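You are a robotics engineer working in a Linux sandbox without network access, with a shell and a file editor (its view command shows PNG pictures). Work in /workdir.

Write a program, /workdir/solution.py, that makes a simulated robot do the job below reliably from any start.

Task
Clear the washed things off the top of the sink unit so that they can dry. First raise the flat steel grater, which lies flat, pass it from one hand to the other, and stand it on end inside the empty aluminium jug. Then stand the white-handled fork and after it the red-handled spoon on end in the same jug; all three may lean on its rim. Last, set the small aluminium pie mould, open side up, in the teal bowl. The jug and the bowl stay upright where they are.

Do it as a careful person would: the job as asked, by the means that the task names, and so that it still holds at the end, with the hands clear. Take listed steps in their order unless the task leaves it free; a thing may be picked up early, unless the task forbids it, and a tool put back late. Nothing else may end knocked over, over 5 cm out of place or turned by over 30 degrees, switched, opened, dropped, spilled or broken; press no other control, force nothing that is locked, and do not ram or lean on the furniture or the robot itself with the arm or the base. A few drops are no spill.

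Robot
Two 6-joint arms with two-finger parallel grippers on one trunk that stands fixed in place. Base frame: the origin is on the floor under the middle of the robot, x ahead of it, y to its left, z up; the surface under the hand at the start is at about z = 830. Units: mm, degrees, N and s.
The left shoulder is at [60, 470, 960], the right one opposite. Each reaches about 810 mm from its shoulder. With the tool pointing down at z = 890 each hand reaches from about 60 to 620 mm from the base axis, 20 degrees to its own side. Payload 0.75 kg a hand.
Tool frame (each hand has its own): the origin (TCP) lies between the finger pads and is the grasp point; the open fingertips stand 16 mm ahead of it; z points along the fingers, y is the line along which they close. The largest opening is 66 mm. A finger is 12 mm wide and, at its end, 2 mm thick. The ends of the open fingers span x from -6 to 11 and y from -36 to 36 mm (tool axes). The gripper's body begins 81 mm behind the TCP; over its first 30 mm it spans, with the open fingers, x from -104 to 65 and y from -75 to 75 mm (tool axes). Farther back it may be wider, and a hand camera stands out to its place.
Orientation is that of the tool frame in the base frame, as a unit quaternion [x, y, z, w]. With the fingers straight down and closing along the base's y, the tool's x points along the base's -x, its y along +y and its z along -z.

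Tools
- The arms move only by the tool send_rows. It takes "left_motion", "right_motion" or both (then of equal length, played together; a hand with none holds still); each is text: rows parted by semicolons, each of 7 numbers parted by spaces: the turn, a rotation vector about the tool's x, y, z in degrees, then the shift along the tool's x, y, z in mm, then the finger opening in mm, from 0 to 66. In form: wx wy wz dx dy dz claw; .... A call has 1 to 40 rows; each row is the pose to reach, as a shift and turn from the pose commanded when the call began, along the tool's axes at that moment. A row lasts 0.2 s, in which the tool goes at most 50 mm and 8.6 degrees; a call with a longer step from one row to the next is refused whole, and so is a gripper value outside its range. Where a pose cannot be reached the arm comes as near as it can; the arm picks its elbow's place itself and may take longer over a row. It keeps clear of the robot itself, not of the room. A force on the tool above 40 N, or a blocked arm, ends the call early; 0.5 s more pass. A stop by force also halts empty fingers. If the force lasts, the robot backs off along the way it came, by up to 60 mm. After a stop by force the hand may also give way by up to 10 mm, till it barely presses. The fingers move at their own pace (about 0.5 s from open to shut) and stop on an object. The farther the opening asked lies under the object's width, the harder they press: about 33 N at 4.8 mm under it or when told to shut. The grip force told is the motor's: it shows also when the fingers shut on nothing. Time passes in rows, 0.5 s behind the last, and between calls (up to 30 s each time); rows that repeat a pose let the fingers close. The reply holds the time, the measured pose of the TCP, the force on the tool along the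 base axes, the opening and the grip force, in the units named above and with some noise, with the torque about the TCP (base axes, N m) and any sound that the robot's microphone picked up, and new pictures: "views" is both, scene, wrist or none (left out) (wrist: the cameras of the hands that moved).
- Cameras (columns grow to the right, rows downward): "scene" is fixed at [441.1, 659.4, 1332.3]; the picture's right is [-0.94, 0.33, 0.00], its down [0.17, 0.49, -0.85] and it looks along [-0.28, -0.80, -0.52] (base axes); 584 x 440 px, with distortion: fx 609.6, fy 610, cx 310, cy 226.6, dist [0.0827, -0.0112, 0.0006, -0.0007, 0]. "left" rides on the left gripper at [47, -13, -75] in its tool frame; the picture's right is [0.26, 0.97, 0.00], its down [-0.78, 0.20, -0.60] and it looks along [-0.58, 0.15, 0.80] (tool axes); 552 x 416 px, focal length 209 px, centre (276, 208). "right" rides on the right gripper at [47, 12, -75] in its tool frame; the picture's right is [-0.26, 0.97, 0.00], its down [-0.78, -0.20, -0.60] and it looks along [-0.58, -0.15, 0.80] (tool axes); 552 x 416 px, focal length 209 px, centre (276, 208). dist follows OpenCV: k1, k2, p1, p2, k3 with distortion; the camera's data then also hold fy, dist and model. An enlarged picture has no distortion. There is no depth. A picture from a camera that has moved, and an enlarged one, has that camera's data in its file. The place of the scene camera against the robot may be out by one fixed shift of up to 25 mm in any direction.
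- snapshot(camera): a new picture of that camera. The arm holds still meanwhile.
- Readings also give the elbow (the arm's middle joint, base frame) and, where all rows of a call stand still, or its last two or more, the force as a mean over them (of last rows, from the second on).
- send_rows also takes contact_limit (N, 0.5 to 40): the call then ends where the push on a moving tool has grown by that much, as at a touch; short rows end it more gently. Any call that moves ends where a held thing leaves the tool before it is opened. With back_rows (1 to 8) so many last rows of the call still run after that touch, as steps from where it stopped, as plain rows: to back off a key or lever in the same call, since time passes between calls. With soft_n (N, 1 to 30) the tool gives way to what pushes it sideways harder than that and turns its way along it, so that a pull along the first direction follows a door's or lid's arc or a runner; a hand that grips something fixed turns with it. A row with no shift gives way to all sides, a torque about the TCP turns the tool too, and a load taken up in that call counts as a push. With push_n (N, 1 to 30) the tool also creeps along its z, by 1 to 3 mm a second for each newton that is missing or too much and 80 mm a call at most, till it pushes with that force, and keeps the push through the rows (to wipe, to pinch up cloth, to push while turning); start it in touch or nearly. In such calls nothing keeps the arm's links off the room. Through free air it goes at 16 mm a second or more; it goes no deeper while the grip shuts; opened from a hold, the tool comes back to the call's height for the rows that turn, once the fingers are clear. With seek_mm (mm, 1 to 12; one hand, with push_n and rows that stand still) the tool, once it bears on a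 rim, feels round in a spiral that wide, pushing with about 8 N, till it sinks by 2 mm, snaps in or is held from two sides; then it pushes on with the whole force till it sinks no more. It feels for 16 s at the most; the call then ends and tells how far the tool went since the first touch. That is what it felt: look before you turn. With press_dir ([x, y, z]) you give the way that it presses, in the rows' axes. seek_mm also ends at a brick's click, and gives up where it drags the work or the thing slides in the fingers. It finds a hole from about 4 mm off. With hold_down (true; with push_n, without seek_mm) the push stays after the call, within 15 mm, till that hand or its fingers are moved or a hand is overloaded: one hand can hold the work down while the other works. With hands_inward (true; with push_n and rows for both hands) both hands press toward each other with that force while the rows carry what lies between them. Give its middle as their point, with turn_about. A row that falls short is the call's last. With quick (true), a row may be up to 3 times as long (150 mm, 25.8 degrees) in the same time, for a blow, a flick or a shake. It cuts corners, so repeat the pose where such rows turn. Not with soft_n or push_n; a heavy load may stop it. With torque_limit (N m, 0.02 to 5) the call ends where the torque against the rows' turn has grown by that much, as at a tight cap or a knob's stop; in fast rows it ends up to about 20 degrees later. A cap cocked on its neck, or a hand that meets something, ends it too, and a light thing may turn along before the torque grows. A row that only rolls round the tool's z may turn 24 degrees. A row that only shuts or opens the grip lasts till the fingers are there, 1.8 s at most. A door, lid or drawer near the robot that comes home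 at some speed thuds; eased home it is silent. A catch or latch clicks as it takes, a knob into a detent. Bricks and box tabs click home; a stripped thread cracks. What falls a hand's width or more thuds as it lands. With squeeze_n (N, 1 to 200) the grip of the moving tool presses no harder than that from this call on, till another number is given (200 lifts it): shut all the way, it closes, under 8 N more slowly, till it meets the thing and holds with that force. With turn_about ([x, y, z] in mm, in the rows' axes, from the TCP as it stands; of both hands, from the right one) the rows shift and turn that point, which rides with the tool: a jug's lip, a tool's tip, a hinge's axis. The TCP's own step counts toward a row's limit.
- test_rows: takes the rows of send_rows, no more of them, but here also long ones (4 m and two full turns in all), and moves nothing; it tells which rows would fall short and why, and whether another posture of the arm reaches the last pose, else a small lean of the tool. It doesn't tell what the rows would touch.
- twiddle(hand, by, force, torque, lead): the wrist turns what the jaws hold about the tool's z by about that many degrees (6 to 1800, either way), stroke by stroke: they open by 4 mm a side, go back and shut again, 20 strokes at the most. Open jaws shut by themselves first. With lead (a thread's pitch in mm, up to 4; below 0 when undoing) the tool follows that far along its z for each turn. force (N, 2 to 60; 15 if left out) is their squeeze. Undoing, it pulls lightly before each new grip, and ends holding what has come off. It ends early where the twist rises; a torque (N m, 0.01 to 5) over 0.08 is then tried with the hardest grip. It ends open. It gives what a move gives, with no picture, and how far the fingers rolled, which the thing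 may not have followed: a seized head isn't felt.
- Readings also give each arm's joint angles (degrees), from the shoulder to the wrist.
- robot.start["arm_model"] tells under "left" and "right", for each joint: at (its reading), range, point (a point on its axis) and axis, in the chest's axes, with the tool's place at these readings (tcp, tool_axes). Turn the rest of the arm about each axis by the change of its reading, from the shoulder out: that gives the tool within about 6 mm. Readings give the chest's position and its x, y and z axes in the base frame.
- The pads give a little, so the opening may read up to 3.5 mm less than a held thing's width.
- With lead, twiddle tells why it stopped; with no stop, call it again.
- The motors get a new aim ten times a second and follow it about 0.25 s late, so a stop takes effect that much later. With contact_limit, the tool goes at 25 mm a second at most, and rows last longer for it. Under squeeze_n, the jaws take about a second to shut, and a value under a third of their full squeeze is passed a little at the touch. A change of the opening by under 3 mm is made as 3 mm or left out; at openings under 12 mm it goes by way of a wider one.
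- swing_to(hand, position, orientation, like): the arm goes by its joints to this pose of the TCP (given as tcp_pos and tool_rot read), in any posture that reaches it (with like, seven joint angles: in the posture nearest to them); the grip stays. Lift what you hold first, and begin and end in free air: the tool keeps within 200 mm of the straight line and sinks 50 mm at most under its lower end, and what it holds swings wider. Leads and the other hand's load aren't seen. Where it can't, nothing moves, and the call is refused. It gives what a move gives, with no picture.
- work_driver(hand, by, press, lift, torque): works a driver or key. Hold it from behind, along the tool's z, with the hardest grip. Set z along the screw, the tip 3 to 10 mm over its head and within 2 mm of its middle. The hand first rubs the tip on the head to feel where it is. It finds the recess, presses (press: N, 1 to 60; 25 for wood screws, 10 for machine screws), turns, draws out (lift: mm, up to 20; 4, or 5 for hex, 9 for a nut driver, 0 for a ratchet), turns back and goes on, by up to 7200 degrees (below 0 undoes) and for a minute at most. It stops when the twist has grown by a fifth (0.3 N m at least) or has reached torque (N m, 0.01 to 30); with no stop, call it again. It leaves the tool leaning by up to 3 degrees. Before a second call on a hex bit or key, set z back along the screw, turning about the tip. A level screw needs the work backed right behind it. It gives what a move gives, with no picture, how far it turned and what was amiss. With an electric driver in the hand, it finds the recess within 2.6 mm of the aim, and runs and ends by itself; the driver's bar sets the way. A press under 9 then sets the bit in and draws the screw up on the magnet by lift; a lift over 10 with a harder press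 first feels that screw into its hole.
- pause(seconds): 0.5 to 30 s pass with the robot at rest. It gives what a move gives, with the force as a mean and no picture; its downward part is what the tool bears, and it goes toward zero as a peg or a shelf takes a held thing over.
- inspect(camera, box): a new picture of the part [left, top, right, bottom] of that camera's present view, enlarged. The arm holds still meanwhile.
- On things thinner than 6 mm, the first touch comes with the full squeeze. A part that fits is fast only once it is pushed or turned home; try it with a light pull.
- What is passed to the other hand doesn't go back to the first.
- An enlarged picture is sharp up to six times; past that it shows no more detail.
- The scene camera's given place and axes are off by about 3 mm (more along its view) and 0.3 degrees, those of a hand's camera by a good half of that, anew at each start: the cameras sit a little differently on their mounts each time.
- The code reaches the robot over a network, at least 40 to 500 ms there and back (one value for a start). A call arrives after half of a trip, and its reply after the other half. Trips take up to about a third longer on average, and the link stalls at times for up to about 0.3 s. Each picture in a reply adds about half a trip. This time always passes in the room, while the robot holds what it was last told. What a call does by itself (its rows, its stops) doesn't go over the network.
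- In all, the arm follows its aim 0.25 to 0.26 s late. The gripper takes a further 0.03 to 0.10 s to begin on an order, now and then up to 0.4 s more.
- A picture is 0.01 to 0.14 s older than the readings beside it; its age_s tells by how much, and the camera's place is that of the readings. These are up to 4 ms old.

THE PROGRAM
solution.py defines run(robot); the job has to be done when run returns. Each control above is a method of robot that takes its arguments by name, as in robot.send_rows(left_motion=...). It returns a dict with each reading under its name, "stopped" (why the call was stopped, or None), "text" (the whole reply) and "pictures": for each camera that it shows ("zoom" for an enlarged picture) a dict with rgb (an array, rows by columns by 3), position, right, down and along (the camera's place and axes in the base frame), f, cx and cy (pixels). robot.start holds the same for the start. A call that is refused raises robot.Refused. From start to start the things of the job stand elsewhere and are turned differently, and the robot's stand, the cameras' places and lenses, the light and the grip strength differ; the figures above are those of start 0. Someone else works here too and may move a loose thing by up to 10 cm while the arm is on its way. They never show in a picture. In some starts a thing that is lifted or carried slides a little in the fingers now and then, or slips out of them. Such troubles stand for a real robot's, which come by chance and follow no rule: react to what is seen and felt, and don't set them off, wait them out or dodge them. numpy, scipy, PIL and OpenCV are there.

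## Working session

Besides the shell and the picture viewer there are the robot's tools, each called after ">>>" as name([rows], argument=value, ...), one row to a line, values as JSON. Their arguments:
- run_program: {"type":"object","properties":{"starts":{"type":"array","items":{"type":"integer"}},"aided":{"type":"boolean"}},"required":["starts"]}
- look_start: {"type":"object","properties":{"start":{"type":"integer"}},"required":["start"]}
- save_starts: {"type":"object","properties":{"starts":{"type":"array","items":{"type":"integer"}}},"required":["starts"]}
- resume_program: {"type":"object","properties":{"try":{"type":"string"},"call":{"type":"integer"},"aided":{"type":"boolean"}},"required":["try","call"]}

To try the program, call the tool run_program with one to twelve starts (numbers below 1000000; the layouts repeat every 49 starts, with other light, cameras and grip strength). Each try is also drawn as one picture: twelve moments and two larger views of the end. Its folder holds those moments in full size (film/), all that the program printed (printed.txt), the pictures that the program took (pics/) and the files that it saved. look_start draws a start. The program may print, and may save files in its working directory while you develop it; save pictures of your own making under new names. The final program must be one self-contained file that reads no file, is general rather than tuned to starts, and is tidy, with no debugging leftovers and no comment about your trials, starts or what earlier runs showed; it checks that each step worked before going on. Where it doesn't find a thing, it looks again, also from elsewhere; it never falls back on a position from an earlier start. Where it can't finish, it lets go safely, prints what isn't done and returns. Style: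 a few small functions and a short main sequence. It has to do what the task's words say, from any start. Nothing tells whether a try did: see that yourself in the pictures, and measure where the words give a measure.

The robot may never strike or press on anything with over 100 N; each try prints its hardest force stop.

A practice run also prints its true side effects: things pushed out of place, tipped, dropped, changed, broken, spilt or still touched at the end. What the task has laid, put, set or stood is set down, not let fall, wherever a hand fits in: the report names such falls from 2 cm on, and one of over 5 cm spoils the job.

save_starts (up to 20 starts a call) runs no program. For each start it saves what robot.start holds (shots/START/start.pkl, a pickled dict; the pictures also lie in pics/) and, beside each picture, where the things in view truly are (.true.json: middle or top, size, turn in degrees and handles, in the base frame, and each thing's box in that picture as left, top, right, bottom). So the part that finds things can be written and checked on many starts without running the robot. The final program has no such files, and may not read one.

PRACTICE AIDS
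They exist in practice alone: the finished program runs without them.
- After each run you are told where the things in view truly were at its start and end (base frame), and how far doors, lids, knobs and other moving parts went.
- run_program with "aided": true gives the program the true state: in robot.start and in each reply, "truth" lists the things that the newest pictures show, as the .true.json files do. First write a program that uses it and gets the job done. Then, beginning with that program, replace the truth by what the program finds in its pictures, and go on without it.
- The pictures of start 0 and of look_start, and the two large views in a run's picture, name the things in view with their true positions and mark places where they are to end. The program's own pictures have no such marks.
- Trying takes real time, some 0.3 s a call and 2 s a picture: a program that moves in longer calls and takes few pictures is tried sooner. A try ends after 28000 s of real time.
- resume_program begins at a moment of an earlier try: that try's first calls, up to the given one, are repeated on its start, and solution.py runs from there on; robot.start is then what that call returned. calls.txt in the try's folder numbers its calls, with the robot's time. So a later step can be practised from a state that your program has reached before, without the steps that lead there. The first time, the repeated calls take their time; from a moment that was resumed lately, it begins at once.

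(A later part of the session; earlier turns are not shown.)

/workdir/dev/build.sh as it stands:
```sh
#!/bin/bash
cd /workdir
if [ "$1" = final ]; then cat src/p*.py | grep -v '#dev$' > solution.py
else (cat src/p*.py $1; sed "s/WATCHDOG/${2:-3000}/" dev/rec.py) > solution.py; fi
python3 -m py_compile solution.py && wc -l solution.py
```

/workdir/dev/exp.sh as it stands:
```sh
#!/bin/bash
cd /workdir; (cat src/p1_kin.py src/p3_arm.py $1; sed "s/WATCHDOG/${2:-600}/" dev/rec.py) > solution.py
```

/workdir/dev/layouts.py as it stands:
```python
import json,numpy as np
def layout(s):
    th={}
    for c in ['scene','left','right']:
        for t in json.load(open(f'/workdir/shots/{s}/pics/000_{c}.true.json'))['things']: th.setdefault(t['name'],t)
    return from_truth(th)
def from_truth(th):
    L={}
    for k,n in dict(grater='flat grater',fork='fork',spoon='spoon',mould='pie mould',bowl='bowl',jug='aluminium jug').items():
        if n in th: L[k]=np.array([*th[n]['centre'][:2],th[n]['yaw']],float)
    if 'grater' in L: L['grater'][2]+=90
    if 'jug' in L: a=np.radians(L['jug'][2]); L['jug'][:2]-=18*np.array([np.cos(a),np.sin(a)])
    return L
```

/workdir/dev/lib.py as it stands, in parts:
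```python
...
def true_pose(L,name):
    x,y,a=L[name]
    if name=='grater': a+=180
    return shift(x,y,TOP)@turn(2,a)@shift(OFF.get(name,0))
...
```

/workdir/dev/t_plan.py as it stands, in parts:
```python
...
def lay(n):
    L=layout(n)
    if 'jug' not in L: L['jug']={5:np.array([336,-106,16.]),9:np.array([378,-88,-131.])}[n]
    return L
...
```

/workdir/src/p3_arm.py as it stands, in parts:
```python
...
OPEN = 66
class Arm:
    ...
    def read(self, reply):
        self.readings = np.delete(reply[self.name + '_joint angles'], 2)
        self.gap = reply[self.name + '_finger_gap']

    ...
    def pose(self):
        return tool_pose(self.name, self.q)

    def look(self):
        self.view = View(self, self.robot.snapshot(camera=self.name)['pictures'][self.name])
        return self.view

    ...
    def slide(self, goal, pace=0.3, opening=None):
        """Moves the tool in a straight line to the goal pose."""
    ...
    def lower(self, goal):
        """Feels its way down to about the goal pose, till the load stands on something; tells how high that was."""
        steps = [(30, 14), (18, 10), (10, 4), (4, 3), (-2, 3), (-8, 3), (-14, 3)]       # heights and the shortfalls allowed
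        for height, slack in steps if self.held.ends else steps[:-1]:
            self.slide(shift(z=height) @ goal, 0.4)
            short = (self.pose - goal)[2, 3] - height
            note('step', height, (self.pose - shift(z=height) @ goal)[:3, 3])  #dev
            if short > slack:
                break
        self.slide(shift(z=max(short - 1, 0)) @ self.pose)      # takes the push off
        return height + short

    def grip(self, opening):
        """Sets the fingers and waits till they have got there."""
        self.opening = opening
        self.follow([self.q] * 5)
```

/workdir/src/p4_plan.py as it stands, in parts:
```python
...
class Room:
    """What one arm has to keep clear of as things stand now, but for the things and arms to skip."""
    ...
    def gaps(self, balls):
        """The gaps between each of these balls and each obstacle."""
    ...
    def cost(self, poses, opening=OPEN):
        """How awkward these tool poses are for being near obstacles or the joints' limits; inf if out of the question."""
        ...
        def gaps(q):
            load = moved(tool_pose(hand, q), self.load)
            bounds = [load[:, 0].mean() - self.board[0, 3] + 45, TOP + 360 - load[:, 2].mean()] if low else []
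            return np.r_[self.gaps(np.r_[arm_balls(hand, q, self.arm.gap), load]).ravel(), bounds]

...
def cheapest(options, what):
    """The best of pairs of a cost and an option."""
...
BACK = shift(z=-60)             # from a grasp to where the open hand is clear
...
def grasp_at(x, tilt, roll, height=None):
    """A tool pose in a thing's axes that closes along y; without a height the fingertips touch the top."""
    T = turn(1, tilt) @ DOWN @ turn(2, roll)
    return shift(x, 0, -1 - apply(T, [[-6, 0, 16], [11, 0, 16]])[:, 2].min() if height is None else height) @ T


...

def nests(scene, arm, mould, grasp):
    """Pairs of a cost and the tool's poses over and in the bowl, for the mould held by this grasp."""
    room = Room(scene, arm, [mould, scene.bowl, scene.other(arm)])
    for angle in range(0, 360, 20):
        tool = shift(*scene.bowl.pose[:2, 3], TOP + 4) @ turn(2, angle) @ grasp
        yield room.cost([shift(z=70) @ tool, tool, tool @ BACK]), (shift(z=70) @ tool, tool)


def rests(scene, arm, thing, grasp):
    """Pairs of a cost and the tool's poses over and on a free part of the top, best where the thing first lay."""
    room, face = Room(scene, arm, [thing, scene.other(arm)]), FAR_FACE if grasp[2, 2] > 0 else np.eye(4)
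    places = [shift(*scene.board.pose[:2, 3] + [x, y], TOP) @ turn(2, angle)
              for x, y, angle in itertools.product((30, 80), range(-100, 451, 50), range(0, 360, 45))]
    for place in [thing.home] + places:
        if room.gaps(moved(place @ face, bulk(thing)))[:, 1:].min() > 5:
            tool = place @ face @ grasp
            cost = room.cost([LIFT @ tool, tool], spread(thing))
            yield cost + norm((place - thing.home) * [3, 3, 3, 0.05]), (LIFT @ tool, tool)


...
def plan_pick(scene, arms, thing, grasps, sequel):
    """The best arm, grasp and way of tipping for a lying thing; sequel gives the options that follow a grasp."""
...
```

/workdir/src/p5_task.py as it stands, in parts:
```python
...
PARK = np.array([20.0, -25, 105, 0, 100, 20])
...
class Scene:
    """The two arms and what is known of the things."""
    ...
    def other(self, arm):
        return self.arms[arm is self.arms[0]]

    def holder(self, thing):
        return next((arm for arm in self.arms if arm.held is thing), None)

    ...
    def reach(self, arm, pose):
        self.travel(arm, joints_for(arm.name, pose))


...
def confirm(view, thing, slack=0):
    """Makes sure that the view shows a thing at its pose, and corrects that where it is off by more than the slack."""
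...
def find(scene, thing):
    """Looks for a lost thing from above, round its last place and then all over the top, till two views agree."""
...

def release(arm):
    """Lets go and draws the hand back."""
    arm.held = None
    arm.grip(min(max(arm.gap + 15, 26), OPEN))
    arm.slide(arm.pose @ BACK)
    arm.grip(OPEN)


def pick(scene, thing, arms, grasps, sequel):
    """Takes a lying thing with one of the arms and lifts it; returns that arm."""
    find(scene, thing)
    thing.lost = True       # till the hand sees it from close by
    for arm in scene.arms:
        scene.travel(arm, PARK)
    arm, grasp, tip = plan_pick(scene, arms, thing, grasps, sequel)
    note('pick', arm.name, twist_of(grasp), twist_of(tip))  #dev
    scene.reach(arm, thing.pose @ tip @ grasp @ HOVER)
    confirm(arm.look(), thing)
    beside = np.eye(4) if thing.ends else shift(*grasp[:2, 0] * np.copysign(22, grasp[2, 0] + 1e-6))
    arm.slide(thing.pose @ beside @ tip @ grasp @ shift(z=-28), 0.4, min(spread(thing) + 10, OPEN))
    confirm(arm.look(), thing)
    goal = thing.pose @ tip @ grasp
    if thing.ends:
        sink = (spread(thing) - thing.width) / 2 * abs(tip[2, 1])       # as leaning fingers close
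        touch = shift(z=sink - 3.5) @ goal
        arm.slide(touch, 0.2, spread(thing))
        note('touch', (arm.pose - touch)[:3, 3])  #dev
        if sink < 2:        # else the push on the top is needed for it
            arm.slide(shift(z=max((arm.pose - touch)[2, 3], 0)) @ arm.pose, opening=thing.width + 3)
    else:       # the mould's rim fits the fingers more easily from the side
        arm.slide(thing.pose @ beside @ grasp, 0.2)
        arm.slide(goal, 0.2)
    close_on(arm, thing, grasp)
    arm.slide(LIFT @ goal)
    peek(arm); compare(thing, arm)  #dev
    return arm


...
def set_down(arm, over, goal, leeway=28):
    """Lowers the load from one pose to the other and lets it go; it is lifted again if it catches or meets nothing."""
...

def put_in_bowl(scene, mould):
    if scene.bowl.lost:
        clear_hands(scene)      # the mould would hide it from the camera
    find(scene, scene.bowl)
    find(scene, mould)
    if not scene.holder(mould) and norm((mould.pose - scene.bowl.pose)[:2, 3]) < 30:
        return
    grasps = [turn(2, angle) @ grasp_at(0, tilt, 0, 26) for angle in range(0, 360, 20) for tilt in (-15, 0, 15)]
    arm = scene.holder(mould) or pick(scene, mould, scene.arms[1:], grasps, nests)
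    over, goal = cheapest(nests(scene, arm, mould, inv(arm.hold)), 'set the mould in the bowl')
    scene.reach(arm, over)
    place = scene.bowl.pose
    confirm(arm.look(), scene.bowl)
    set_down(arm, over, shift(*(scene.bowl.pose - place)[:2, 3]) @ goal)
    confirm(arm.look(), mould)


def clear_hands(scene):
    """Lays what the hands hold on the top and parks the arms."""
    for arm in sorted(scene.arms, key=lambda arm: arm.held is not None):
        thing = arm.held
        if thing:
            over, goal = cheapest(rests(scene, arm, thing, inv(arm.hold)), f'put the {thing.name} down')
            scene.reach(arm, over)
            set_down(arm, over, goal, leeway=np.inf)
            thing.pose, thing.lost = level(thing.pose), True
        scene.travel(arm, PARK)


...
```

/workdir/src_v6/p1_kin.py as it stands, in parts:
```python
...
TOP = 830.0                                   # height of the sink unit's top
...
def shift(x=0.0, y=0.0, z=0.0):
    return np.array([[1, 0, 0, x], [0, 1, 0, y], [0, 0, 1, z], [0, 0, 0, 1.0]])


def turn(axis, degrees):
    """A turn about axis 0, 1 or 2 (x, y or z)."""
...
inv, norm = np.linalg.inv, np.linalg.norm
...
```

View /workdir/v/m.png

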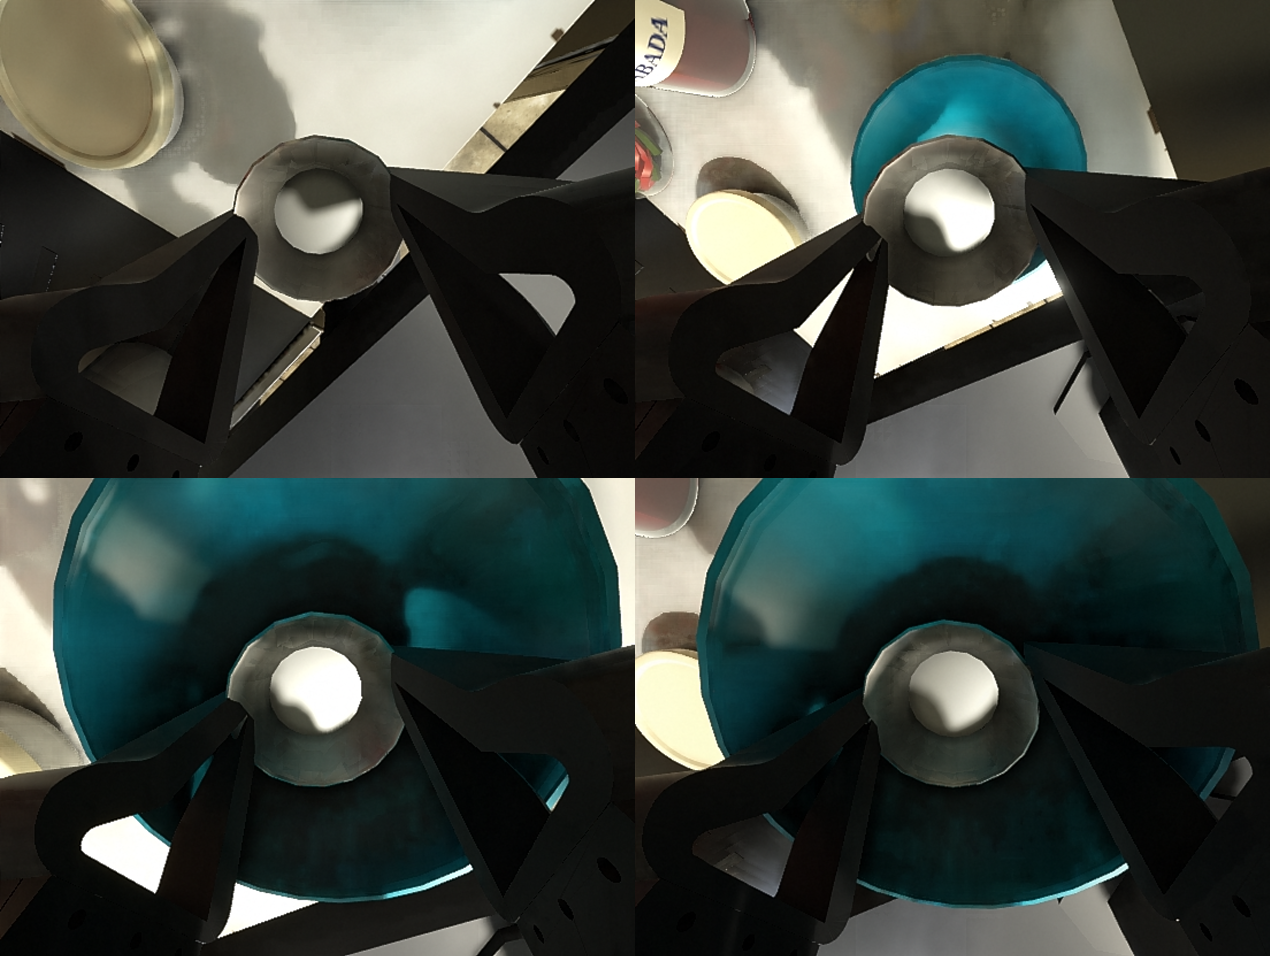

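```bash
cd /workdir; cp -r src src_v7; python3 - <<'E'
p='src/p5_task.py'; s=open(p).read()
old=s[s.index('def release'):s.index('def pick')]
s=s.replace(old,'''def release(arm):
    """Lets go and draws the hand back. Round the mould the fingers open only a little, or they would wedge in the bowl."""
    opening = arm.gap + (15 if arm.held and arm.held.ends else 8)
    arm.held = None
    arm.grip(np.clip(opening, 26, OPEN))
    arm.slide(arm.pose @ BACK)
    arm.grip(OPEN)


''')
old=s[s.index('def put_in_bowl'):s.index('def clear_hands')]
s=s.replace(old,'''def put_in_bowl(scene, mould):
    bowl = scene.bowl
    if bowl.lost:
        clear_hands(scene)      # the mould would hide it from the camera
    find(scene, bowl)
    find(scene, mould)
    if not scene.holder(mould) and norm((mould.pose - bowl.pose)[:2, 3]) < 45:
        return
    grasps = [turn(2, angle) @ grasp_at(0, tilt, 0, 26) for angle in range(0, 360, 20) for tilt in (0, -7, 7, -15, 15)]
    arm = scene.holder(mould) or pick(scene, mould, scene.arms[1:], grasps, nests)
    over, goal = cheapest(nests(scene, arm, mould, inv(arm.hold)), 'set the mould in the bowl')
    scene.reach(arm, over)
    place = bowl.pose
    confirm(arm.look(), bowl)
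    set_down(arm, over, shift(*(bowl.pose - place)[:2, 3]) @ goal)
    confirm(arm.look(), mould)


''')
open(p,'w').write(s)
p='src/p3_arm.py'; s=open(p).read()
s=s.replace("steps if self.held.ends else steps[:-1]:","steps if self.held.ends else steps[:-2]:       # the mould would tip if pushed")
open(p,'w').write(s)
p='src/p4_plan.py'; s=open(p).read()
old=s[s.index('def nests'):s.index('def rests')]
s=s.replace(old,'''def nests(scene, arm, mould, grasp):
    """Pairs of a cost and the tool's poses over and in the bowl, where tilted fingers have little room."""
    room, tilt = Room(scene, arm, [mould, scene.bowl, scene.other(arm)]), grasp[2, 0]
    for angle in range(0, 360, 20):
        tool = shift(*scene.bowl.pose[:2, 3], TOP + 4) @ turn(2, angle) @ shift(*-37 * grasp[:2, 2] * [-1, -1] * 0) @ grasp
        yield (20 * tilt) ** 2 + room.cost([shift(z=70) @ tool, tool, tool @ BACK]), (shift(z=70) @ tool, tool)


'''.replace(" @ shift(*-37 * grasp[:2, 2] * [-1, -1] * 0)",""))
open(p,'w').write(s)
E
sed -n '/^def nests/,/^def rests/p' src/p4_plan.py
cat > dev/t_mould.py <<'E'
"""tilt chosen for the mould, nominal and moved by up to 10 cm"""
import sys; sys.path.insert(0,'/workdir/dev')
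from t_plan import *
lib.note=lambda *a:C.append(a[2]) if a[0]=='cheapest' else None
for n in map(int,sys.argv[1:]):
    L=lay(n); L['board']=np.array([L['grater'][0]-120,L['grater'][1]-339,0]); rng=np.random.default_rng(n); out=[]
    for k in range(4):
        scene=Scene(R); C=[]
        for a in scene.arms: a.readings=PARK.copy()
        for t in scene.things: t.pose,t.lost=true_pose(L,t.name),False
        scene.grater.pose=scene.fork.pose=scene.spoon.pose=None; m=scene.mould; p0=m.pose
        for _ in range(200*(k>0)):
            a=rng.uniform(0,6.28); m.pose=shift(*rng.uniform(50,100)*np.array([np.cos(a),np.sin(a)]))@p0
            if m.pose[0,3]>L['board'][0]-40 and Room(scene,scene.arms[1],[m,scene.arms[0]]).gaps(np.array([[*m.pose[:2,3],845,33]]))[0,1:].min()>0: break
        grasps=[turn(2,angle)@grasp_at(0,tilt,0,26) for angle in range(0,360,20) for tilt in (0,-7,7,-15,15)]; t0=time.time()
        try: arm,g,tip=plan_pick(scene,scene.arms[1:],m,grasps,nests); out.append('%3.0f(c%2.0f,%.0fs)'%(np.degrees(np.arcsin(g[2,0])),C[-1],time.time()-t0))
        except Trouble: out.append('NONE %s'%(m.pose[:2,3]-L['board'][:2]))
    print(n,*out,flush=True)
E
(OMP_NUM_THREADS=1 timeout 500 python3 dev/t_mould.py $(seq 0 19) > /tmp/a.txt 2>&1 &  OMP_NUM_THREADS=1 timeout 500 python3 dev/t_mould.py $(seq 20 38) > /tmp/b.txt 2>&1; wait); cat /tmp/a.txt /tmp/b.txt
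```

```text
def nests(scene, arm, mould, grasp):
    """Pairs of a cost and the tool's poses over and in the bowl, where tilted fingers have little room."""
    room, tilt = Room(scene, arm, [mould, scene.bowl, scene.other(arm)]), grasp[2, 0]
    for angle in range(0, 360, 20):
        tool = shift(*scene.bowl.pose[:2, 3], TOP + 4) @ turn(2, angle) @ grasp
        yield (20 * tilt) ** 2 + room.cost([shift(z=70) @ tool, tool, tool @ BACK]), (shift(z=70) @ tool, tool)


def rests(scene, arm, thing, grasp):
0   0(c 0,0s)   0(c 0,1s)   0(c 0,1s)   0(c 0,0s)
1   0(c 0,1s)   0(c 0,1s)   0(c 0,0s)   0(c 0,0s)
2   0(c 0,0s)   0(c 0,0s)   0(c 0,0s)   0(c 0,1s)
3   0(c 0,0s)   0(c 0,1s)   0(c 0,1s)   0(c 0,0s)
4   0(c 0,0s)   0(c 0,1s)   0(c 1,0s)  -7(c28,1s)
5   7(c 8,2s)   7(c 7,2s)   7(c 7,4s)   7(c 7,2s)
6   0(c 0,0s)   0(c 0,1s)   0(c 0,0s)   0(c 0,0s)
7   0(c 0,0s)   0(c 0,0s)   0(c 0,0s)   0(c 0,0s)
8   0(c 0,5s)   0(c 0,4s)   0(c 0,4s)   0(c 0,3s)
9   0(c 1,5s)   0(c 1,3s)   0(c 1,1s)   0(c 1,1s)
10   0(c 0,0s)   0(c 0,1s)   0(c 0,0s)   0(c 0,0s)
11   0(c 0,0s)   0(c 0,1s)  -7(c 9,1s)   0(c 0,0s)
12   0(c 0,0s)  -7(c20,1s)   0(c 0,1s)   0(c 0,0s)
13   0(c 0,0s)   0(c 0,0s)  -7(c30,0s)   0(c 0,0s)
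14   0(c 0,1s)  -7(c10,1s)   0(c 3,1s)   0(c 0,0s)
15   0(c 0,0s)   0(c 2,1s)   0(c 0,1s)   0(c 0,0s)
16   0(c 1,2s)   0(c 1,2s)   0(c 1,1s)  -7(c16,1s)
17   0(c 0,0s)   0(c 0,0s)   0(c 0,0s)   0(c 0,0s)
18   0(c 0,0s)   0(c 0,0s)   0(c10,1s)   0(c 0,0s)
19   0(c 0,1s)   0(c 0,0s)   0(c 0,0s)   0(c 0,0s)
20   0(c 0,0s)   0(c 0,0s)   0(c 0,0s)   0(c 0,0s)
21   0(c 0,0s)   0(c 0,0s)   0(c 0,0s)   0(c 0,0s)
22   0(c 0,0s)   0(c 0,0s)   0(c 0,1s)   0(c 0,0s)
23   0(c 0,0s)   0(c 0,0s)   0(c 0,0s)   0(c 0,0s)
24   0(c 0,3s)   0(c 0,1s)   0(c 0,2s)   0(c 0,2s)
25   0(c 0,0s)   0(c 0,0s)   0(c 0,0s)   0(c 0,0s)
26   0(c 0,0s)   0(c 0,1s)   0(c 0,0s)   0(c 0,0s)
27   0(c 3,2s)   0(c 3,5s)   0(c 3,1s)   0(c 3,2s)
28   0(c 0,0s)   0(c 0,1s)   0(c 0,0s)   0(c 0,0s)
29   7(c 7,4s)   7(c 7,2s)   7(c 7,4s)   7(c 7,4s)
30   0(c 0,1s)   0(c 0,0s)   0(c 0,1s)   0(c 0,0s)
31   0(c 0,0s)   0(c 0,1s)   7(c 7,1s)   0(c 0,0s)
32   0(c 0,0s)   0(c 0,0s)   0(c 0,0s)   0(c 0,0s)
33   0(c 0,0s)   0(c 0,0s)   0(c 0,1s)   0(c 0,0s)
34   0(c 0,0s)   0(c 0,1s)   0(c 0,1s)   0(c 0,1s)
35   0(c 0,0s)   0(c 0,0s)   0(c 0,0s)   0(c 0,1s)
36   0(c 0,0s)   0(c 0,1s)   0(c 1,0s)   0(c 0,0s)
37   0(c 0,0s)   0(c 0,0s)   0(c 0,1s)   0(c 0,1s)
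38   0(c 0,0s)   0(c 0,0s)   0(c 1,0s)   0(c 0,1s)
```

```bash
cd /workdir
cat > dev/only_mould.py <<'E'


def put_in_jug(scene, thing):
    pass
E
dev/build.sh dev/only_mould.py; OMP_NUM_THREADS=1 timeout 200 python3 dev/mock2.py 5 38
```

```text
1137 solution.py
All put away.
5 calls 35 6s
All put away.
38 calls 36 5s
```

>>> run_program(starts=[38,5,29,17,21,35,53,2,15,23], aided=true)

```text
start 38: the program ran to its end; ended at 162 s after 52 calls; force stops 0; side effects: none; picture: runs/018_start38/film.png
truly, at the start (base frame, mm): flat grater middle [418.0, 80.0, 835.0], turned -90.0 degrees; caneco top [316.0, -33.0, 834.0], turned -150.0 degrees; fork middle [346.0, 183.0, 833.0], turned 8.0 degrees; spoon middle [336.0, -170.0, 834.0], turned 0.0 degrees; pie mould middle [283.0, -282.0, 842.0], turned 25.0 degrees; bowl middle [354.0, -423.0, 855.0], turned 166.0 degrees; aluminium jug middle [300.0, -42.0, 888.0], turned -150.0 degrees; palm jar middle [530.0, -350.0, 1150.0], turned -40.0 degrees; pepper jar middle [530.0, -280.0, 1155.0], turned -100.0 degrees; lid middle [530.0, -335.0, 955.0], turned -100.0 degrees; cumin jar middle [530.0, -430.0, 1145.0], turned 20.0 degrees; lid middle [530.0, -445.0, 975.0], turned -40.0 degrees; lid middle [530.0, -220.0, 965.0], turned -160.0 degrees; lid middle [410.0, -260.0, 856.0], turned -90.0 degrees; paprika jar middle [530.0, -180.0, 1175.0], turned -160.0 degrees; guava jar middle [530.0, -335.0, 894.0], turned -100.0 degrees
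truly, at the end (base frame, mm): flat grater middle [418.0, 80.0, 835.0], turned -90.0 degrees; caneco top [316.0, -33.0, 834.0], turned -150.0 degrees; fork middle [346.0, 183.0, 833.0], turned 8.0 degrees; spoon middle [336.0, -170.0, 834.0], turned 0.0 degrees; pie mould middle [355.0, -424.0, 846.0], turned 24.0 degrees; bowl middle [354.0, -423.0, 855.0], turned 166.0 degrees; cumin jar middle [530.0, -430.0, 1145.0], turned 20.0 degrees; palm jar middle [530.0, -350.0, 1150.0], turned -40.0 degrees; pepper jar middle [530.0, -280.0, 1155.0], turned -100.0 degrees; lid middle [530.0, -445.0, 975.0], turned -40.0 degrees; lid middle [530.0, -335.0, 955.0], turned -100.0 degrees; lid middle [410.0, -260.0, 856.0], turned -90.0 degrees; food tub middle [410.0, -260.0, 844.0], turned -90.0 degrees; lid middle [530.0, -220.0, 965.0], turned -160.0 degrees; paprika jar middle [530.0, -180.0, 1175.0], turned -160.0 degrees; pasta jar middle [530.0, -445.0, 904.0], turned -40.0 degrees
truly, parts that move: kettle lid turns from 0 (shut) to 82 (open) degrees: -0 at the start, -0 to -0 on the way, -0 at the end; kettle switch turns from 0 (shut) to 14 (open) degrees: 0 at the start, 0 to 0 on the way, 0 at the end; top black drawer slides from 0 (shut) to 336 (open) mm: 0 at the start, 0 to 0 on the way, 0 at the end
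All put away.

start 5: the program ran to its end; ended at 173 s after 51 calls; force stops 0; side effects: none; picture: runs/018_start5/film.png
truly, at the start (base frame, mm): flat grater middle [418.0, 30.0, 835.0], turned -90.0 degrees; caneco top [336.0, -106.0, 834.0], turned 16.0 degrees; fork middle [362.0, 86.0, 833.0], turned -1.0 degrees; spoon middle [367.0, -207.0, 834.0], turned -172.0 degrees; pie mould middle [258.0, -380.0, 842.0], turned -13.0 degrees; bowl middle [379.0, -530.0, 855.0], turned -75.0 degrees; palm jar middle [530.0, -400.0, 1150.0], turned -40.0 degrees; cumin jar middle [530.0, -480.0, 1145.0], turned 20.0 degrees; lid middle [530.0, -385.0, 955.0], turned -100.0 degrees; lid middle [530.0, -495.0, 975.0], turned -40.0 degrees; pepper jar middle [530.0, -330.0, 1155.0], turned -100.0 degrees; lid middle [410.0, -310.0, 856.0], turned -90.0 degrees; lid middle [530.0, -270.0, 965.0], turned -160.0 degrees; guava jar middle [530.0, -385.0, 894.0], turned -100.0 degrees; food tub middle [410.0, -310.0, 844.0], turned -90.0 degrees; pasta jar middle [530.0, -495.0, 904.0], turned -40.0 degrees
truly, at the end (base frame, mm): flat grater middle [418.0, 30.0, 835.0], turned -90.0 degrees; caneco top [336.0, -106.0, 834.0], turned 16.0 degrees; fork middle [362.0, 86.0, 833.0], turned -1.0 degrees; spoon middle [367.0, -207.0, 834.0], turned -172.0 degrees; pie mould middle [375.0, -524.0, 846.0], turned 118.0 degrees; bowl middle [379.0, -530.0, 855.0], turned -75.0 degrees; palm jar middle [530.0, -400.0, 1150.0], turned -40.0 degrees; pepper jar middle [530.0, -330.0, 1155.0], turned -100.0 degrees; cumin jar middle [530.0, -480.0, 1145.0], turned 20.0 degrees; lid middle [410.0, -310.0, 856.0], turned -90.0 degrees; lid middle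 [530.0, -385.0, 955.0], turned -100.0 degrees; lid middle [530.0, -495.0, 975.0], turned -40.0 degrees; paprika jar middle [530.0, -230.0, 1175.0], turned -160.0 degrees; food tub middle [410.0, -310.0, 844.0], turned -90.0 degrees; lid middle [530.0, -270.0, 965.0], turned -160.0 degrees; guava jar middle [530.0, -385.0, 894.0], turned -100.0 degrees
truly, parts that move: kettle lid turns from 0 (shut) to 82 (open) degrees: -0 at the start, -0 to -0 on the way, -0 at the end; kettle switch turns from 0 (shut) to 14 (open) degrees: 0 at the start, 0 to 0 on the way, 0 at the end; top black drawer slides from 0 (shut) to 336 (open) mm: 0 at the start, 0 to 0 on the way, 0 at the end
All put away.

start 29: the program ran to its end; ended at 199 s after 58 calls; force stops 0; side effects: none; picture: runs/018_start29/film.png
truly, at the start (base frame, mm): flat grater middle [468.0, 80.0, 835.0], turned -90.0 degrees; caneco top [353.0, -24.0, 834.0], turned -100.0 degrees; fork middle [412.0, 175.0, 833.0], turned -159.0 degrees; spoon middle [386.0, -170.0, 834.0], turned 0.0 degrees; pie mould middle [360.0, -247.0, 842.0], turned 48.0 degrees; bowl middle [373.0, -495.0, 855.0], turned 88.0 degrees; aluminium jug middle [350.0, -42.0, 888.0], turned -100.0 degrees; pepper jar middle [580.0, -280.0, 1155.0], turned -100.0 degrees; palm jar middle [580.0, -350.0, 1150.0], turned -40.0 degrees; paprika jar middle [580.0, -180.0, 1175.0], turned -160.0 degrees; lid middle [460.0, -260.0, 856.0], turned -90.0 degrees; lid middle [580.0, -220.0, 965.0], turned -160.0 degrees; food tub middle [460.0, -260.0, 844.0], turned -90.0 degrees; lid middle [580.0, -335.0, 955.0], turned -100.0 degrees; cumin jar middle [580.0, -430.0, 1145.0], turned 20.0 degrees;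 kettle switch middle [536.0, -2.0, 868.0], turned to 0.0 degrees (shut 0.0, open 14.0)
truly, at the end (base frame, mm): flat grater middle [468.0, 80.0, 835.0], turned -90.0 degrees; caneco top [353.0, -24.0, 834.0], turned -100.0 degrees; fork middle [412.0, 175.0, 833.0], turned -159.0 degrees; spoon middle [386.0, -170.0, 834.0], turned 0.0 degrees; pie mould middle [378.0, -486.0, 846.0], turned 122.0 degrees; bowl middle [379.0, -488.0, 855.0], turned 88.0 degrees; cumin jar middle [580.0, -430.0, 1145.0], turned 20.0 degrees; palm jar middle [580.0, -350.0, 1150.0], turned -40.0 degrees; pepper jar middle [580.0, -280.0, 1155.0], turned -100.0 degrees; lid middle [580.0, -445.0, 975.0], turned -40.0 degrees; lid middle [460.0, -260.0, 856.0], turned -90.0 degrees; lid middle [580.0, -335.0, 955.0], turned -100.0 degrees; food tub middle [460.0, -260.0, 844.0], turned -90.0 degrees; paprika jar middle [580.0, -180.0, 1175.0], turned -160.0 degrees; lid middle [580.0, -220.0, 965.0], turned -160.0 degrees; guava jar middle [580.0, -335.0, 894.0], turned -100.0 degrees
truly, parts that move: kettle switch turns from 0 (shut) to 14 (open) degrees: 0 at the start, 0 to 0 on the way, 0 at the end; kettle lid turns from 0 (shut) to 82 (open) degrees: -0 at the start, -0 to -0 on the way, -0 at the end
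Trouble: the mould is not where it should be
All put away.

start 17: the program ran to its end; ended at 186 s after 53 calls; force stops 0; side effects: none; picture: runs/018_start17/film.png
truly, at the start (base frame, mm): flat grater middle [418.0, 80.0, 835.0], turned -90.0 degrees; fork middle [365.0, 170.0, 833.0], turned 162.0 degrees; spoon middle [269.0, -99.0, 834.0], turned 88.0 degrees; pie mould middle [263.0, -316.0, 842.0], turned 121.0 degrees; bowl middle [303.0, -448.0, 855.0], turned 88.0 degrees; aluminium jug middle [386.0, -102.0, 888.0], turned -87.0 degrees; pepper jar middle [530.0, -280.0, 1155.0], turned -100.0 degrees; kettle switch middle [486.0, -2.0, 868.0], turned to 0.0 degrees (shut 0.0, open 14.0); palm jar middle [530.0, -350.0, 1150.0], turned -40.0 degrees; paprika jar middle [530.0, -180.0, 1175.0], turned -160.0 degrees; cumin jar middle [530.0, -430.0, 1145.0], turned 20.0 degrees; lid middle [530.0, -335.0, 955.0], turned -100.0 degrees; lid middle [530.0, -220.0, 965.0], turned -160.0 degrees; kettle lid middle [595.0, 13.0, 1045.0], turned to -0.0 degrees (shut 0.0, open 82.0); lid middle [410.0, -260.0, 856.0], turned -90.0 degrees; kettle middle [585.0, -13.0, 944.0], turned -110.0 degrees
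truly, at the end (base frame, mm): flat grater middle [418.0, 80.0, 835.0], turned -90.0 degrees; caneco top [385.0, -84.0, 834.0], turned -87.0 degrees; fork middle [365.0, 170.0, 833.0], turned 162.0 degrees; spoon middle [269.0, -99.0, 834.0], turned 88.0 degrees; pie mould middle [298.0, -453.0, 846.0], turned 161.0 degrees; bowl middle [303.0, -448.0, 855.0], turned 88.0 degrees; cumin jar middle [530.0, -430.0, 1145.0], turned 20.0 degrees; palm jar middle [530.0, -350.0, 1150.0], turned -40.0 degrees; pepper jar middle [530.0, -280.0, 1155.0], turned -100.0 degrees; lid middle [530.0, -445.0, 975.0], turned -40.0 degrees; lid middle [530.0, -335.0, 955.0], turned -100.0 degrees; lid middle [410.0, -260.0, 856.0], turned -90.0 degrees; food tub middle [410.0, -260.0, 844.0], turned -90.0 degrees; paprika jar middle [530.0, -180.0, 1175.0], turned -160.0 degrees; lid middle [530.0, -220.0, 965.0], turned -160.0 degrees; guava jar middle [530.0, -335.0, 894.0], turned -100.0 degrees
truly, parts that move: kettle switch turns from 0 (shut) to 14 (open) degrees: 0 at the start, 0 to 0 on the way, 0 at the end; kettle lid turns from 0 (shut) to 82 (open) degrees: -0 at the start, -0 to -0 on the way, -0 at the end
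All put away.

start 21: the program ran to its end; ended at 158 s after 52 calls; force stops 0; side effects: none; picture: runs/018_start21/film.png
truly, at the start (base frame, mm): flat grater middle [468.0, 80.0, 835.0], turned -90.0 degrees; caneco top [341.0, -20.0, 834.0], turned -24.0 degrees; fork middle [506.0, 203.0, 833.0], turned 2.0 degrees; spoon middle [379.0, -174.0, 834.0], turned -1.0 degrees; pie mould middle [339.0, -258.0, 842.0], turned -134.0 degrees; bowl middle [345.0, -460.0, 855.0], turned 101.0 degrees; palm jar middle [580.0, -350.0, 1150.0], turned -40.0 degrees; cumin jar middle [580.0, -430.0, 1145.0], turned 20.0 degrees; aluminium jug middle [358.0, -27.0, 888.0], turned -24.0 degrees; lid middle [580.0, -445.0, 975.0], turned -40.0 degrees; lid middle [580.0, -335.0, 955.0], turned -100.0 degrees; pepper jar middle [580.0, -280.0, 1155.0], turned -100.0 degrees; lid middle [580.0, -220.0, 965.0], turned -160.0 degrees; guava jar middle [580.0, -335.0, 894.0], turned -100.0 degrees; lid middle [460.0, -260.0, 856.0], turned -90.0 degrees; pasta jar middle [580.0, -445.0, 904.0], turned -40.0 degrees
truly, at the end (base frame, mm): flat grater middle [468.0, 80.0, 835.0], turned -90.0 degrees; caneco top [341.0, -20.0, 834.0], turned -24.0 degrees; fork middle [506.0, 203.0, 833.0], turned 2.0 degrees; spoon middle [379.0, -174.0, 834.0], turned -1.0 degrees; pie mould middle [351.0, -461.0, 846.0], turned -121.0 degrees; bowl middle [345.0, -460.0, 855.0], turned 101.0 degrees; cumin jar middle [580.0, -430.0, 1145.0], turned 20.0 degrees; palm jar middle [580.0, -350.0, 1150.0], turned -40.0 degrees; pepper jar middle [580.0, -280.0, 1155.0], turned -100.0 degrees; lid middle [460.0, -260.0, 856.0], turned -90.0 degrees; lid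 middle [580.0, -445.0, 975.0], turned -40.0 degrees; lid middle [580.0, -335.0, 955.0], turned -100.0 degrees; food tub middle [460.0, -260.0, 844.0], turned -90.0 degrees; paprika jar middle [580.0, -180.0, 1175.0], turned -160.0 degrees; lid middle [580.0, -220.0, 965.0], turned -160.0 degrees; guava jar middle [580.0, -335.0, 894.0], turned -100.0 degrees
truly, parts that move: kettle switch turns from 0 (shut) to 14 (open) degrees: 0 at the start, 0 to 0 on the way, 0 at the end; kettle lid turns from 0 (shut) to 82 (open) degrees: -0 at the start, -0 to -0 on the way, -0 at the end; top black drawer slides from 0 (shut) to 336 (open) mm: 0 at the start, 0 to 0 on the way, 0 at the end
All put away.

start 35: the program ran to its end; ended at 164 s after 52 calls; force stops 0; side effects: none; picture: runs/018_start35/film.png
truly, at the start (base frame, mm): flat grater middle [468.0, 30.0, 835.0], turned -90.0 degrees; fork middle [482.0, 112.0, 833.0], turned -3.0 degrees; spoon middle [329.0, -192.0, 834.0], turned 89.0 degrees; pie mould middle [333.0, -335.0, 842.0], turned 45.0 degrees; bowl middle [386.0, -492.0, 855.0], turned 129.0 degrees; aluminium jug middle [437.0, -110.0, 888.0], turned 66.0 degrees; pepper jar middle [580.0, -330.0, 1155.0], turned -100.0 degrees; paprika jar middle [580.0, -230.0, 1175.0], turned -160.0 degrees; palm jar middle [580.0, -400.0, 1150.0], turned -40.0 degrees; lid middle [460.0, -310.0, 856.0], turned -90.0 degrees; kettle switch middle [536.0, -52.0, 868.0], turned to 0.0 degrees (shut 0.0, open 14.0); lid middle [580.0, -270.0, 965.0], turned -160.0 degrees; food tub middle [460.0, -310.0, 844.0], turned -90.0 degrees; lid middle [580.0, -385.0, 955.0], turned -100.0 degrees; cumin jar middle [580.0,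 -480.0, 1145.0], turned 20.0 degrees; kettle lid middle [645.0, -37.0, 1045.0], turned to -0.0 degrees (shut 0.0, open 82.0)
truly, at the end (base frame, mm): flat grater middle [468.0, 30.0, 835.0], turned -90.0 degrees; caneco top [430.0, -126.0, 834.0], turned 66.0 degrees; fork middle [482.0, 112.0, 833.0], turned -3.0 degrees; spoon middle [329.0, -192.0, 834.0], turned 89.0 degrees; pie mould middle [390.0, -495.0, 846.0], turned 59.0 degrees; bowl middle [386.0, -492.0, 855.0], turned 129.0 degrees; palm jar middle [580.0, -400.0, 1150.0], turned -40.0 degrees; pepper jar middle [580.0, -330.0, 1155.0], turned -100.0 degrees; cumin jar middle [580.0, -480.0, 1145.0], turned 20.0 degrees; lid middle [460.0, -310.0, 856.0], turned -90.0 degrees; food tub middle [460.0, -310.0, 844.0], turned -90.0 degrees; lid middle [580.0, -385.0, 955.0], turned -100.0 degrees; lid middle [580.0, -495.0, 975.0], turned -40.0 degrees; paprika jar middle [580.0, -230.0, 1175.0], turned -160.0 degrees; lid middle [580.0, -270.0, 965.0], turned -160.0 degrees; guava jar middle [580.0, -385.0, 894.0], turned -100.0 degrees
truly, parts that move: kettle switch turns from 0 (shut) to 14 (open) degrees: 0 at the start, 0 to 0 on the way, 0 at the end; kettle lid turns from 0 (shut) to 82 (open) degrees: -0 at the start, -0 to -0 on the way, -0 at the end; top black drawer slides from 0 (shut) to 336 (open) mm: 0 at the start, 0 to 0 on the way, 0 at the end
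All put away.

start 53: the program ran to its end; ended at 174 s after 51 calls; force stops 0; side effects: none; picture: runs/018_start53/film.png
truly, at the start (base frame, mm): flat grater middle [468.0, 80.0, 835.0], turned -90.0 degrees; caneco top [341.0, -82.0, 834.0], turned -1.0 degrees; fork middle [392.0, 160.0, 833.0], turned 177.0 degrees; spoon middle [386.0, -170.0, 834.0], turned 0.0 degrees; pie mould middle [319.0, -251.0, 842.0], turned 16.0 degrees; bowl middle [345.0, -397.0, 855.0], turned -108.0 degrees; aluminium jug middle [359.0, -82.0, 888.0], turned -1.0 degrees; paprika jar middle [580.0, -180.0, 1175.0], turned -160.0 degrees; pepper jar middle [580.0, -280.0, 1155.0], turned -100.0 degrees; lid middle [460.0, -260.0, 856.0], turned -90.0 degrees; kettle switch middle [536.0, -2.0, 868.0], turned to 0.0 degrees (shut 0.0, open 14.0); palm jar middle [580.0, -350.0, 1150.0], turned -40.0 degrees; lid middle [580.0, -220.0, 965.0], turned -160.0 degrees; food tub middle [460.0, -260.0, 844.0], turned -90.0 degrees; kettle lid middle [645.0, 13.0, 1045.0], turned to -0.0 degrees (shut 0.0, open 82.0); lid middle [580.0, -335.0, 955.0], turned -100.0 degrees
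truly, at the end (base frame, mm): flat grater middle [468.0, 80.0, 835.0], turned -90.0 degrees; caneco top [341.0, -82.0, 834.0], turned -1.0 degrees; fork middle [392.0, 160.0, 833.0], turned 177.0 degrees; spoon middle [386.0, -170.0, 834.0], turned 0.0 degrees; pie mould middle [353.0, -396.0, 846.0], turned -1.0 degrees; bowl middle [345.0, -397.0, 855.0], turned -108.0 degrees; cumin jar middle [580.0, -430.0, 1145.0], turned 20.0 degrees; palm jar middle [580.0, -350.0, 1150.0], turned -40.0 degrees; pepper jar middle [580.0, -280.0, 1155.0], turned -100.0 degrees; lid middle [580.0, -445.0, 975.0], turned -40.0 degrees; lid middle [460.0, -260.0, 856.0], turned -90.0 degrees; lid middle [580.0, -335.0, 955.0], turned -100.0 degrees; food tub middle [460.0, -260.0, 844.0], turned -90.0 degrees; paprika jar middle [580.0, -180.0, 1175.0], turned -160.0 degrees; lid middle [580.0, -220.0, 965.0], turned -160.0 degrees; guava jar middle [580.0, -335.0, 894.0], turned -100.0 degrees
truly, parts that move: kettle switch turns from 0 (shut) to 14 (open) degrees: 0 at the start, 0 to 0 on the way, 0 at the end; kettle lid turns from 0 (shut) to 82 (open) degrees: -0 at the start, -0 to -0 on the way, -0 at the end; top black drawer slides from 0 (shut) to 336 (open) mm: 0 at the start, 0 to 0 on the way, 0 at the end
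All put away.

start 2: the program ran to its end; ended at 161 s after 52 calls; force stops 0; side effects: none; picture: runs/018_start2/film.png
truly, at the start (base frame, mm): flat grater middle [418.0, 80.0, 835.0], turned -90.0 degrees; caneco top [319.0, -43.0, 834.0], turned 160.0 degrees; fork middle [340.0, 170.0, 833.0], turned 0.0 degrees; spoon middle [336.0, -170.0, 834.0], turned 0.0 degrees; pie mould middle [296.0, -278.0, 842.0], turned 24.0 degrees; bowl middle [346.0, -475.0, 855.0], turned 120.0 degrees; aluminium jug middle [302.0, -37.0, 888.0], turned 160.0 degrees; palm jar middle [530.0, -350.0, 1150.0], turned -40.0 degrees; pepper jar middle [530.0, -280.0, 1155.0], turned -100.0 degrees; cumin jar middle [530.0, -430.0, 1145.0], turned 20.0 degrees; lid middle [530.0, -335.0, 955.0], turned -100.0 degrees; lid middle [530.0, -445.0, 975.0], turned -40.0 degrees; lid middle [410.0, -260.0, 856.0], turned -90.0 degrees; lid middle [530.0, -220.0, 965.0], turned -160.0 degrees; food tub middle [410.0, -260.0, 844.0], turned -90.0 degrees; kettle switch middle [486.0, -2.0, 868.0], turned to 0.0 degrees (shut 0.0, open 14.0)
truly, at the end (base frame, mm): flat grater middle [418.0, 80.0, 835.0], turned -90.0 degrees; caneco top [319.0, -43.0, 834.0], turned 160.0 degrees; fork middle [340.0, 170.0, 833.0], turned 0.0 degrees; spoon middle [336.0, -170.0, 834.0], turned 0.0 degrees; pie mould middle [347.0, -475.0, 846.0], turned 63.0 degrees; bowl middle [346.0, -475.0, 855.0], turned 120.0 degrees; cumin jar middle [530.0, -430.0, 1145.0], turned 20.0 degrees; palm jar middle [530.0, -350.0, 1150.0], turned -40.0 degrees; pepper jar middle [530.0, -280.0, 1155.0], turned -100.0 degrees; lid middle [530.0, -445.0, 975.0], turned -40.0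 degrees; lid middle [530.0, -335.0, 955.0], turned -100.0 degrees; lid middle [410.0, -260.0, 856.0], turned -90.0 degrees; food tub middle [410.0, -260.0, 844.0], turned -90.0 degrees; lid middle [530.0, -220.0, 965.0], turned -160.0 degrees; paprika jar middle [530.0, -180.0, 1175.0], turned -160.0 degrees; pasta jar middle [530.0, -445.0, 904.0], turned -40.0 degrees
truly, parts that move: kettle switch turns from 0 (shut) to 14 (open) degrees: 0 at the start, 0 to 0 on the way, 0 at the end; kettle lid turns from 0 (shut) to 82 (open) degrees: -0 at the start, -0 to -0 on the way, -0 at the end; top black drawer slides from 0 (shut) to 336 (open) mm: 0 at the start, 0 to 0 on the way, 0 at the end
All put away.

start 15: the program ran to its end; ended at 164 s after 53 calls; force stops 0; side effects: none; picture: runs/018_start15/film.png
truly, at the start (base frame, mm): flat grater middle [468.0, 30.0, 835.0], turned -90.0 degrees; caneco top [359.0, -125.0, 834.0], turned 110.0 degrees; fork middle [462.0, 136.0, 833.0], turned -3.0 degrees; spoon middle [386.0, -220.0, 834.0], turned 0.0 degrees; pie mould middle [356.0, -295.0, 842.0], turned -100.0 degrees; bowl middle [347.0, -480.0, 855.0], turned -54.0 degrees; paprika jar middle [580.0, -230.0, 1175.0], turned -160.0 degrees; pepper jar middle [580.0, -330.0, 1155.0], turned -100.0 degrees; palm jar middle [580.0, -400.0, 1150.0], turned -40.0 degrees; aluminium jug middle [353.0, -108.0, 888.0], turned 110.0 degrees; kitchen tap lever middle [700.0, 531.0, 1029.0], turned to 0.0 degrees (shut 0.0, open 90.0); lid middle [580.0, -270.0, 965.0], turned -160.0 degrees; lid middle [460.0, -310.0, 856.0], turned -90.0 degrees; food tub middle [460.0, -310.0, 844.0], turned -90.0 degrees; cumin jar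 middle [580.0, -480.0, 1145.0], turned 20.0 degrees; lid middle [580.0, -385.0, 955.0], turned -100.0 degrees
truly, at the end (base frame, mm): flat grater middle [468.0, 30.0, 835.0], turned -90.0 degrees; caneco top [359.0, -125.0, 834.0], turned 110.0 degrees; fork middle [462.0, 136.0, 833.0], turned -3.0 degrees; spoon middle [386.0, -220.0, 834.0], turned 0.0 degrees; pie mould middle [353.0, -478.0, 846.0], turned -117.0 degrees; bowl middle [347.0, -480.0, 855.0], turned -54.0 degrees; palm jar middle [580.0, -400.0, 1150.0], turned -40.0 degrees; pepper jar middle [580.0, -330.0, 1155.0], turned -100.0 degrees; cumin jar middle [580.0, -480.0, 1145.0], turned 20.0 degrees; lid middle [460.0, -310.0, 856.0], turned -90.0 degrees; food tub middle [460.0, -310.0, 844.0], turned -90.0 degrees; lid middle [580.0, -385.0, 955.0], turned -100.0 degrees; lid middle [580.0, -495.0, 975.0], turned -40.0 degrees; paprika jar middle [580.0, -230.0, 1175.0], turned -160.0 degrees; lid middle [580.0, -270.0, 965.0], turned -160.0 degrees; aluminium jug middle [353.0, -108.0, 888.0], turned 110.0 degrees
truly, parts that move: kitchen tap lever turns from 0 (shut) to 90 (open) degrees: 0 at the start, 0 to 0 on the way, 0 at the end; kettle lid turns from 0 (shut) to 82 (open) degrees: -0 at the start, -0 to -0 on the way, -0 at the end; kettle switch turns from 0 (shut) to 14 (open) degrees: 0 at the start, 0 to 0 on the way, 0 at the end; top black drawer slides from 0 (shut) to 336 (open) mm: 0 at the start, 0 to 0 on the way, 0 at the end
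All put away.

start 23: the program ran to its end; ended at 163 s after 53 calls; force stops 0; side effects: none; picture: runs/018_start23/film.png
truly, at the start (base frame, mm): flat grater middle [418.0, 80.0, 835.0], turned -90.0 degrees; fork middle [433.0, 167.0, 833.0], turned -5.0 degrees; spoon middle [253.0, -99.0, 834.0], turned -96.0 degrees; pie mould middle [283.0, -262.0, 842.0], turned -154.0 degrees; bowl middle [359.0, -467.0, 855.0], turned 52.0 degrees; aluminium jug middle [374.0, -43.0, 888.0], turned 95.0 degrees; pepper jar middle [530.0, -280.0, 1155.0], turned -100.0 degrees; kettle switch middle [486.0, -2.0, 868.0], turned to 0.0 degrees (shut 0.0, open 14.0); palm jar middle [530.0, -350.0, 1150.0], turned -40.0 degrees; paprika jar middle [530.0, -180.0, 1175.0], turned -160.0 degrees; kettle lid middle [595.0, 13.0, 1045.0], turned to -0.0 degrees (shut 0.0, open 82.0); lid middle [530.0, -220.0, 965.0], turned -160.0 degrees; cumin jar middle [530.0, -430.0, 1145.0], turned 20.0 degrees; lid middle [530.0, -335.0, 955.0], turned -100.0 degrees; kettle middle [585.0, -13.0, 944.0], turned -110.0 degrees; lid middle [410.0, -260.0, 856.0], turned -90.0 degrees
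truly, at the end (base frame, mm): flat grater middle [418.0, 80.0, 835.0], turned -90.0 degrees; caneco top [376.0, -61.0, 834.0], turned 95.0 degrees; fork middle [433.0, 167.0, 833.0], turned -5.0 degrees; spoon middle [253.0, -99.0, 834.0], turned -96.0 degrees; pie mould middle [362.0, -466.0, 846.0], turned -133.0 degrees; bowl middle [359.0, -467.0, 855.0], turned 52.0 degrees; cumin jar middle [530.0, -430.0, 1145.0], turned 20.0 degrees; palm jar middle [530.0, -350.0, 1150.0], turned -40.0 degrees; pepper jar middle [530.0, -280.0, 1155.0], turned -100.0 degrees; lid middle [530.0, -445.0, 975.0], turned -40.0 degrees; lid middle [530.0, -335.0, 955.0], turned -100.0 degrees; lid middle [410.0, -260.0, 856.0], turned -90.0 degrees; food tub middle [410.0, -260.0, 844.0], turned -90.0 degrees; lid middle [530.0, -220.0, 965.0], turned -160.0 degrees; paprika jar middle [530.0, -180.0, 1175.0], turned -160.0 degrees; guava jar middle [530.0, -335.0, 894.0], turned -100.0 degrees
truly, parts that move: kettle switch turns from 0 (shut) to 14 (open) degrees: 0 at the start, 0 to 0 on the way, 0 at the end; kettle lid turns from 0 (shut) to 82 (open) degrees: -0 at the start, -0 to -0 on the way, -0 at the end; top black drawer slides from 0 (shut) to 336 (open) mm: 0 at the start, 0 to 0 on the way, 0 at the end
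All put away.
```

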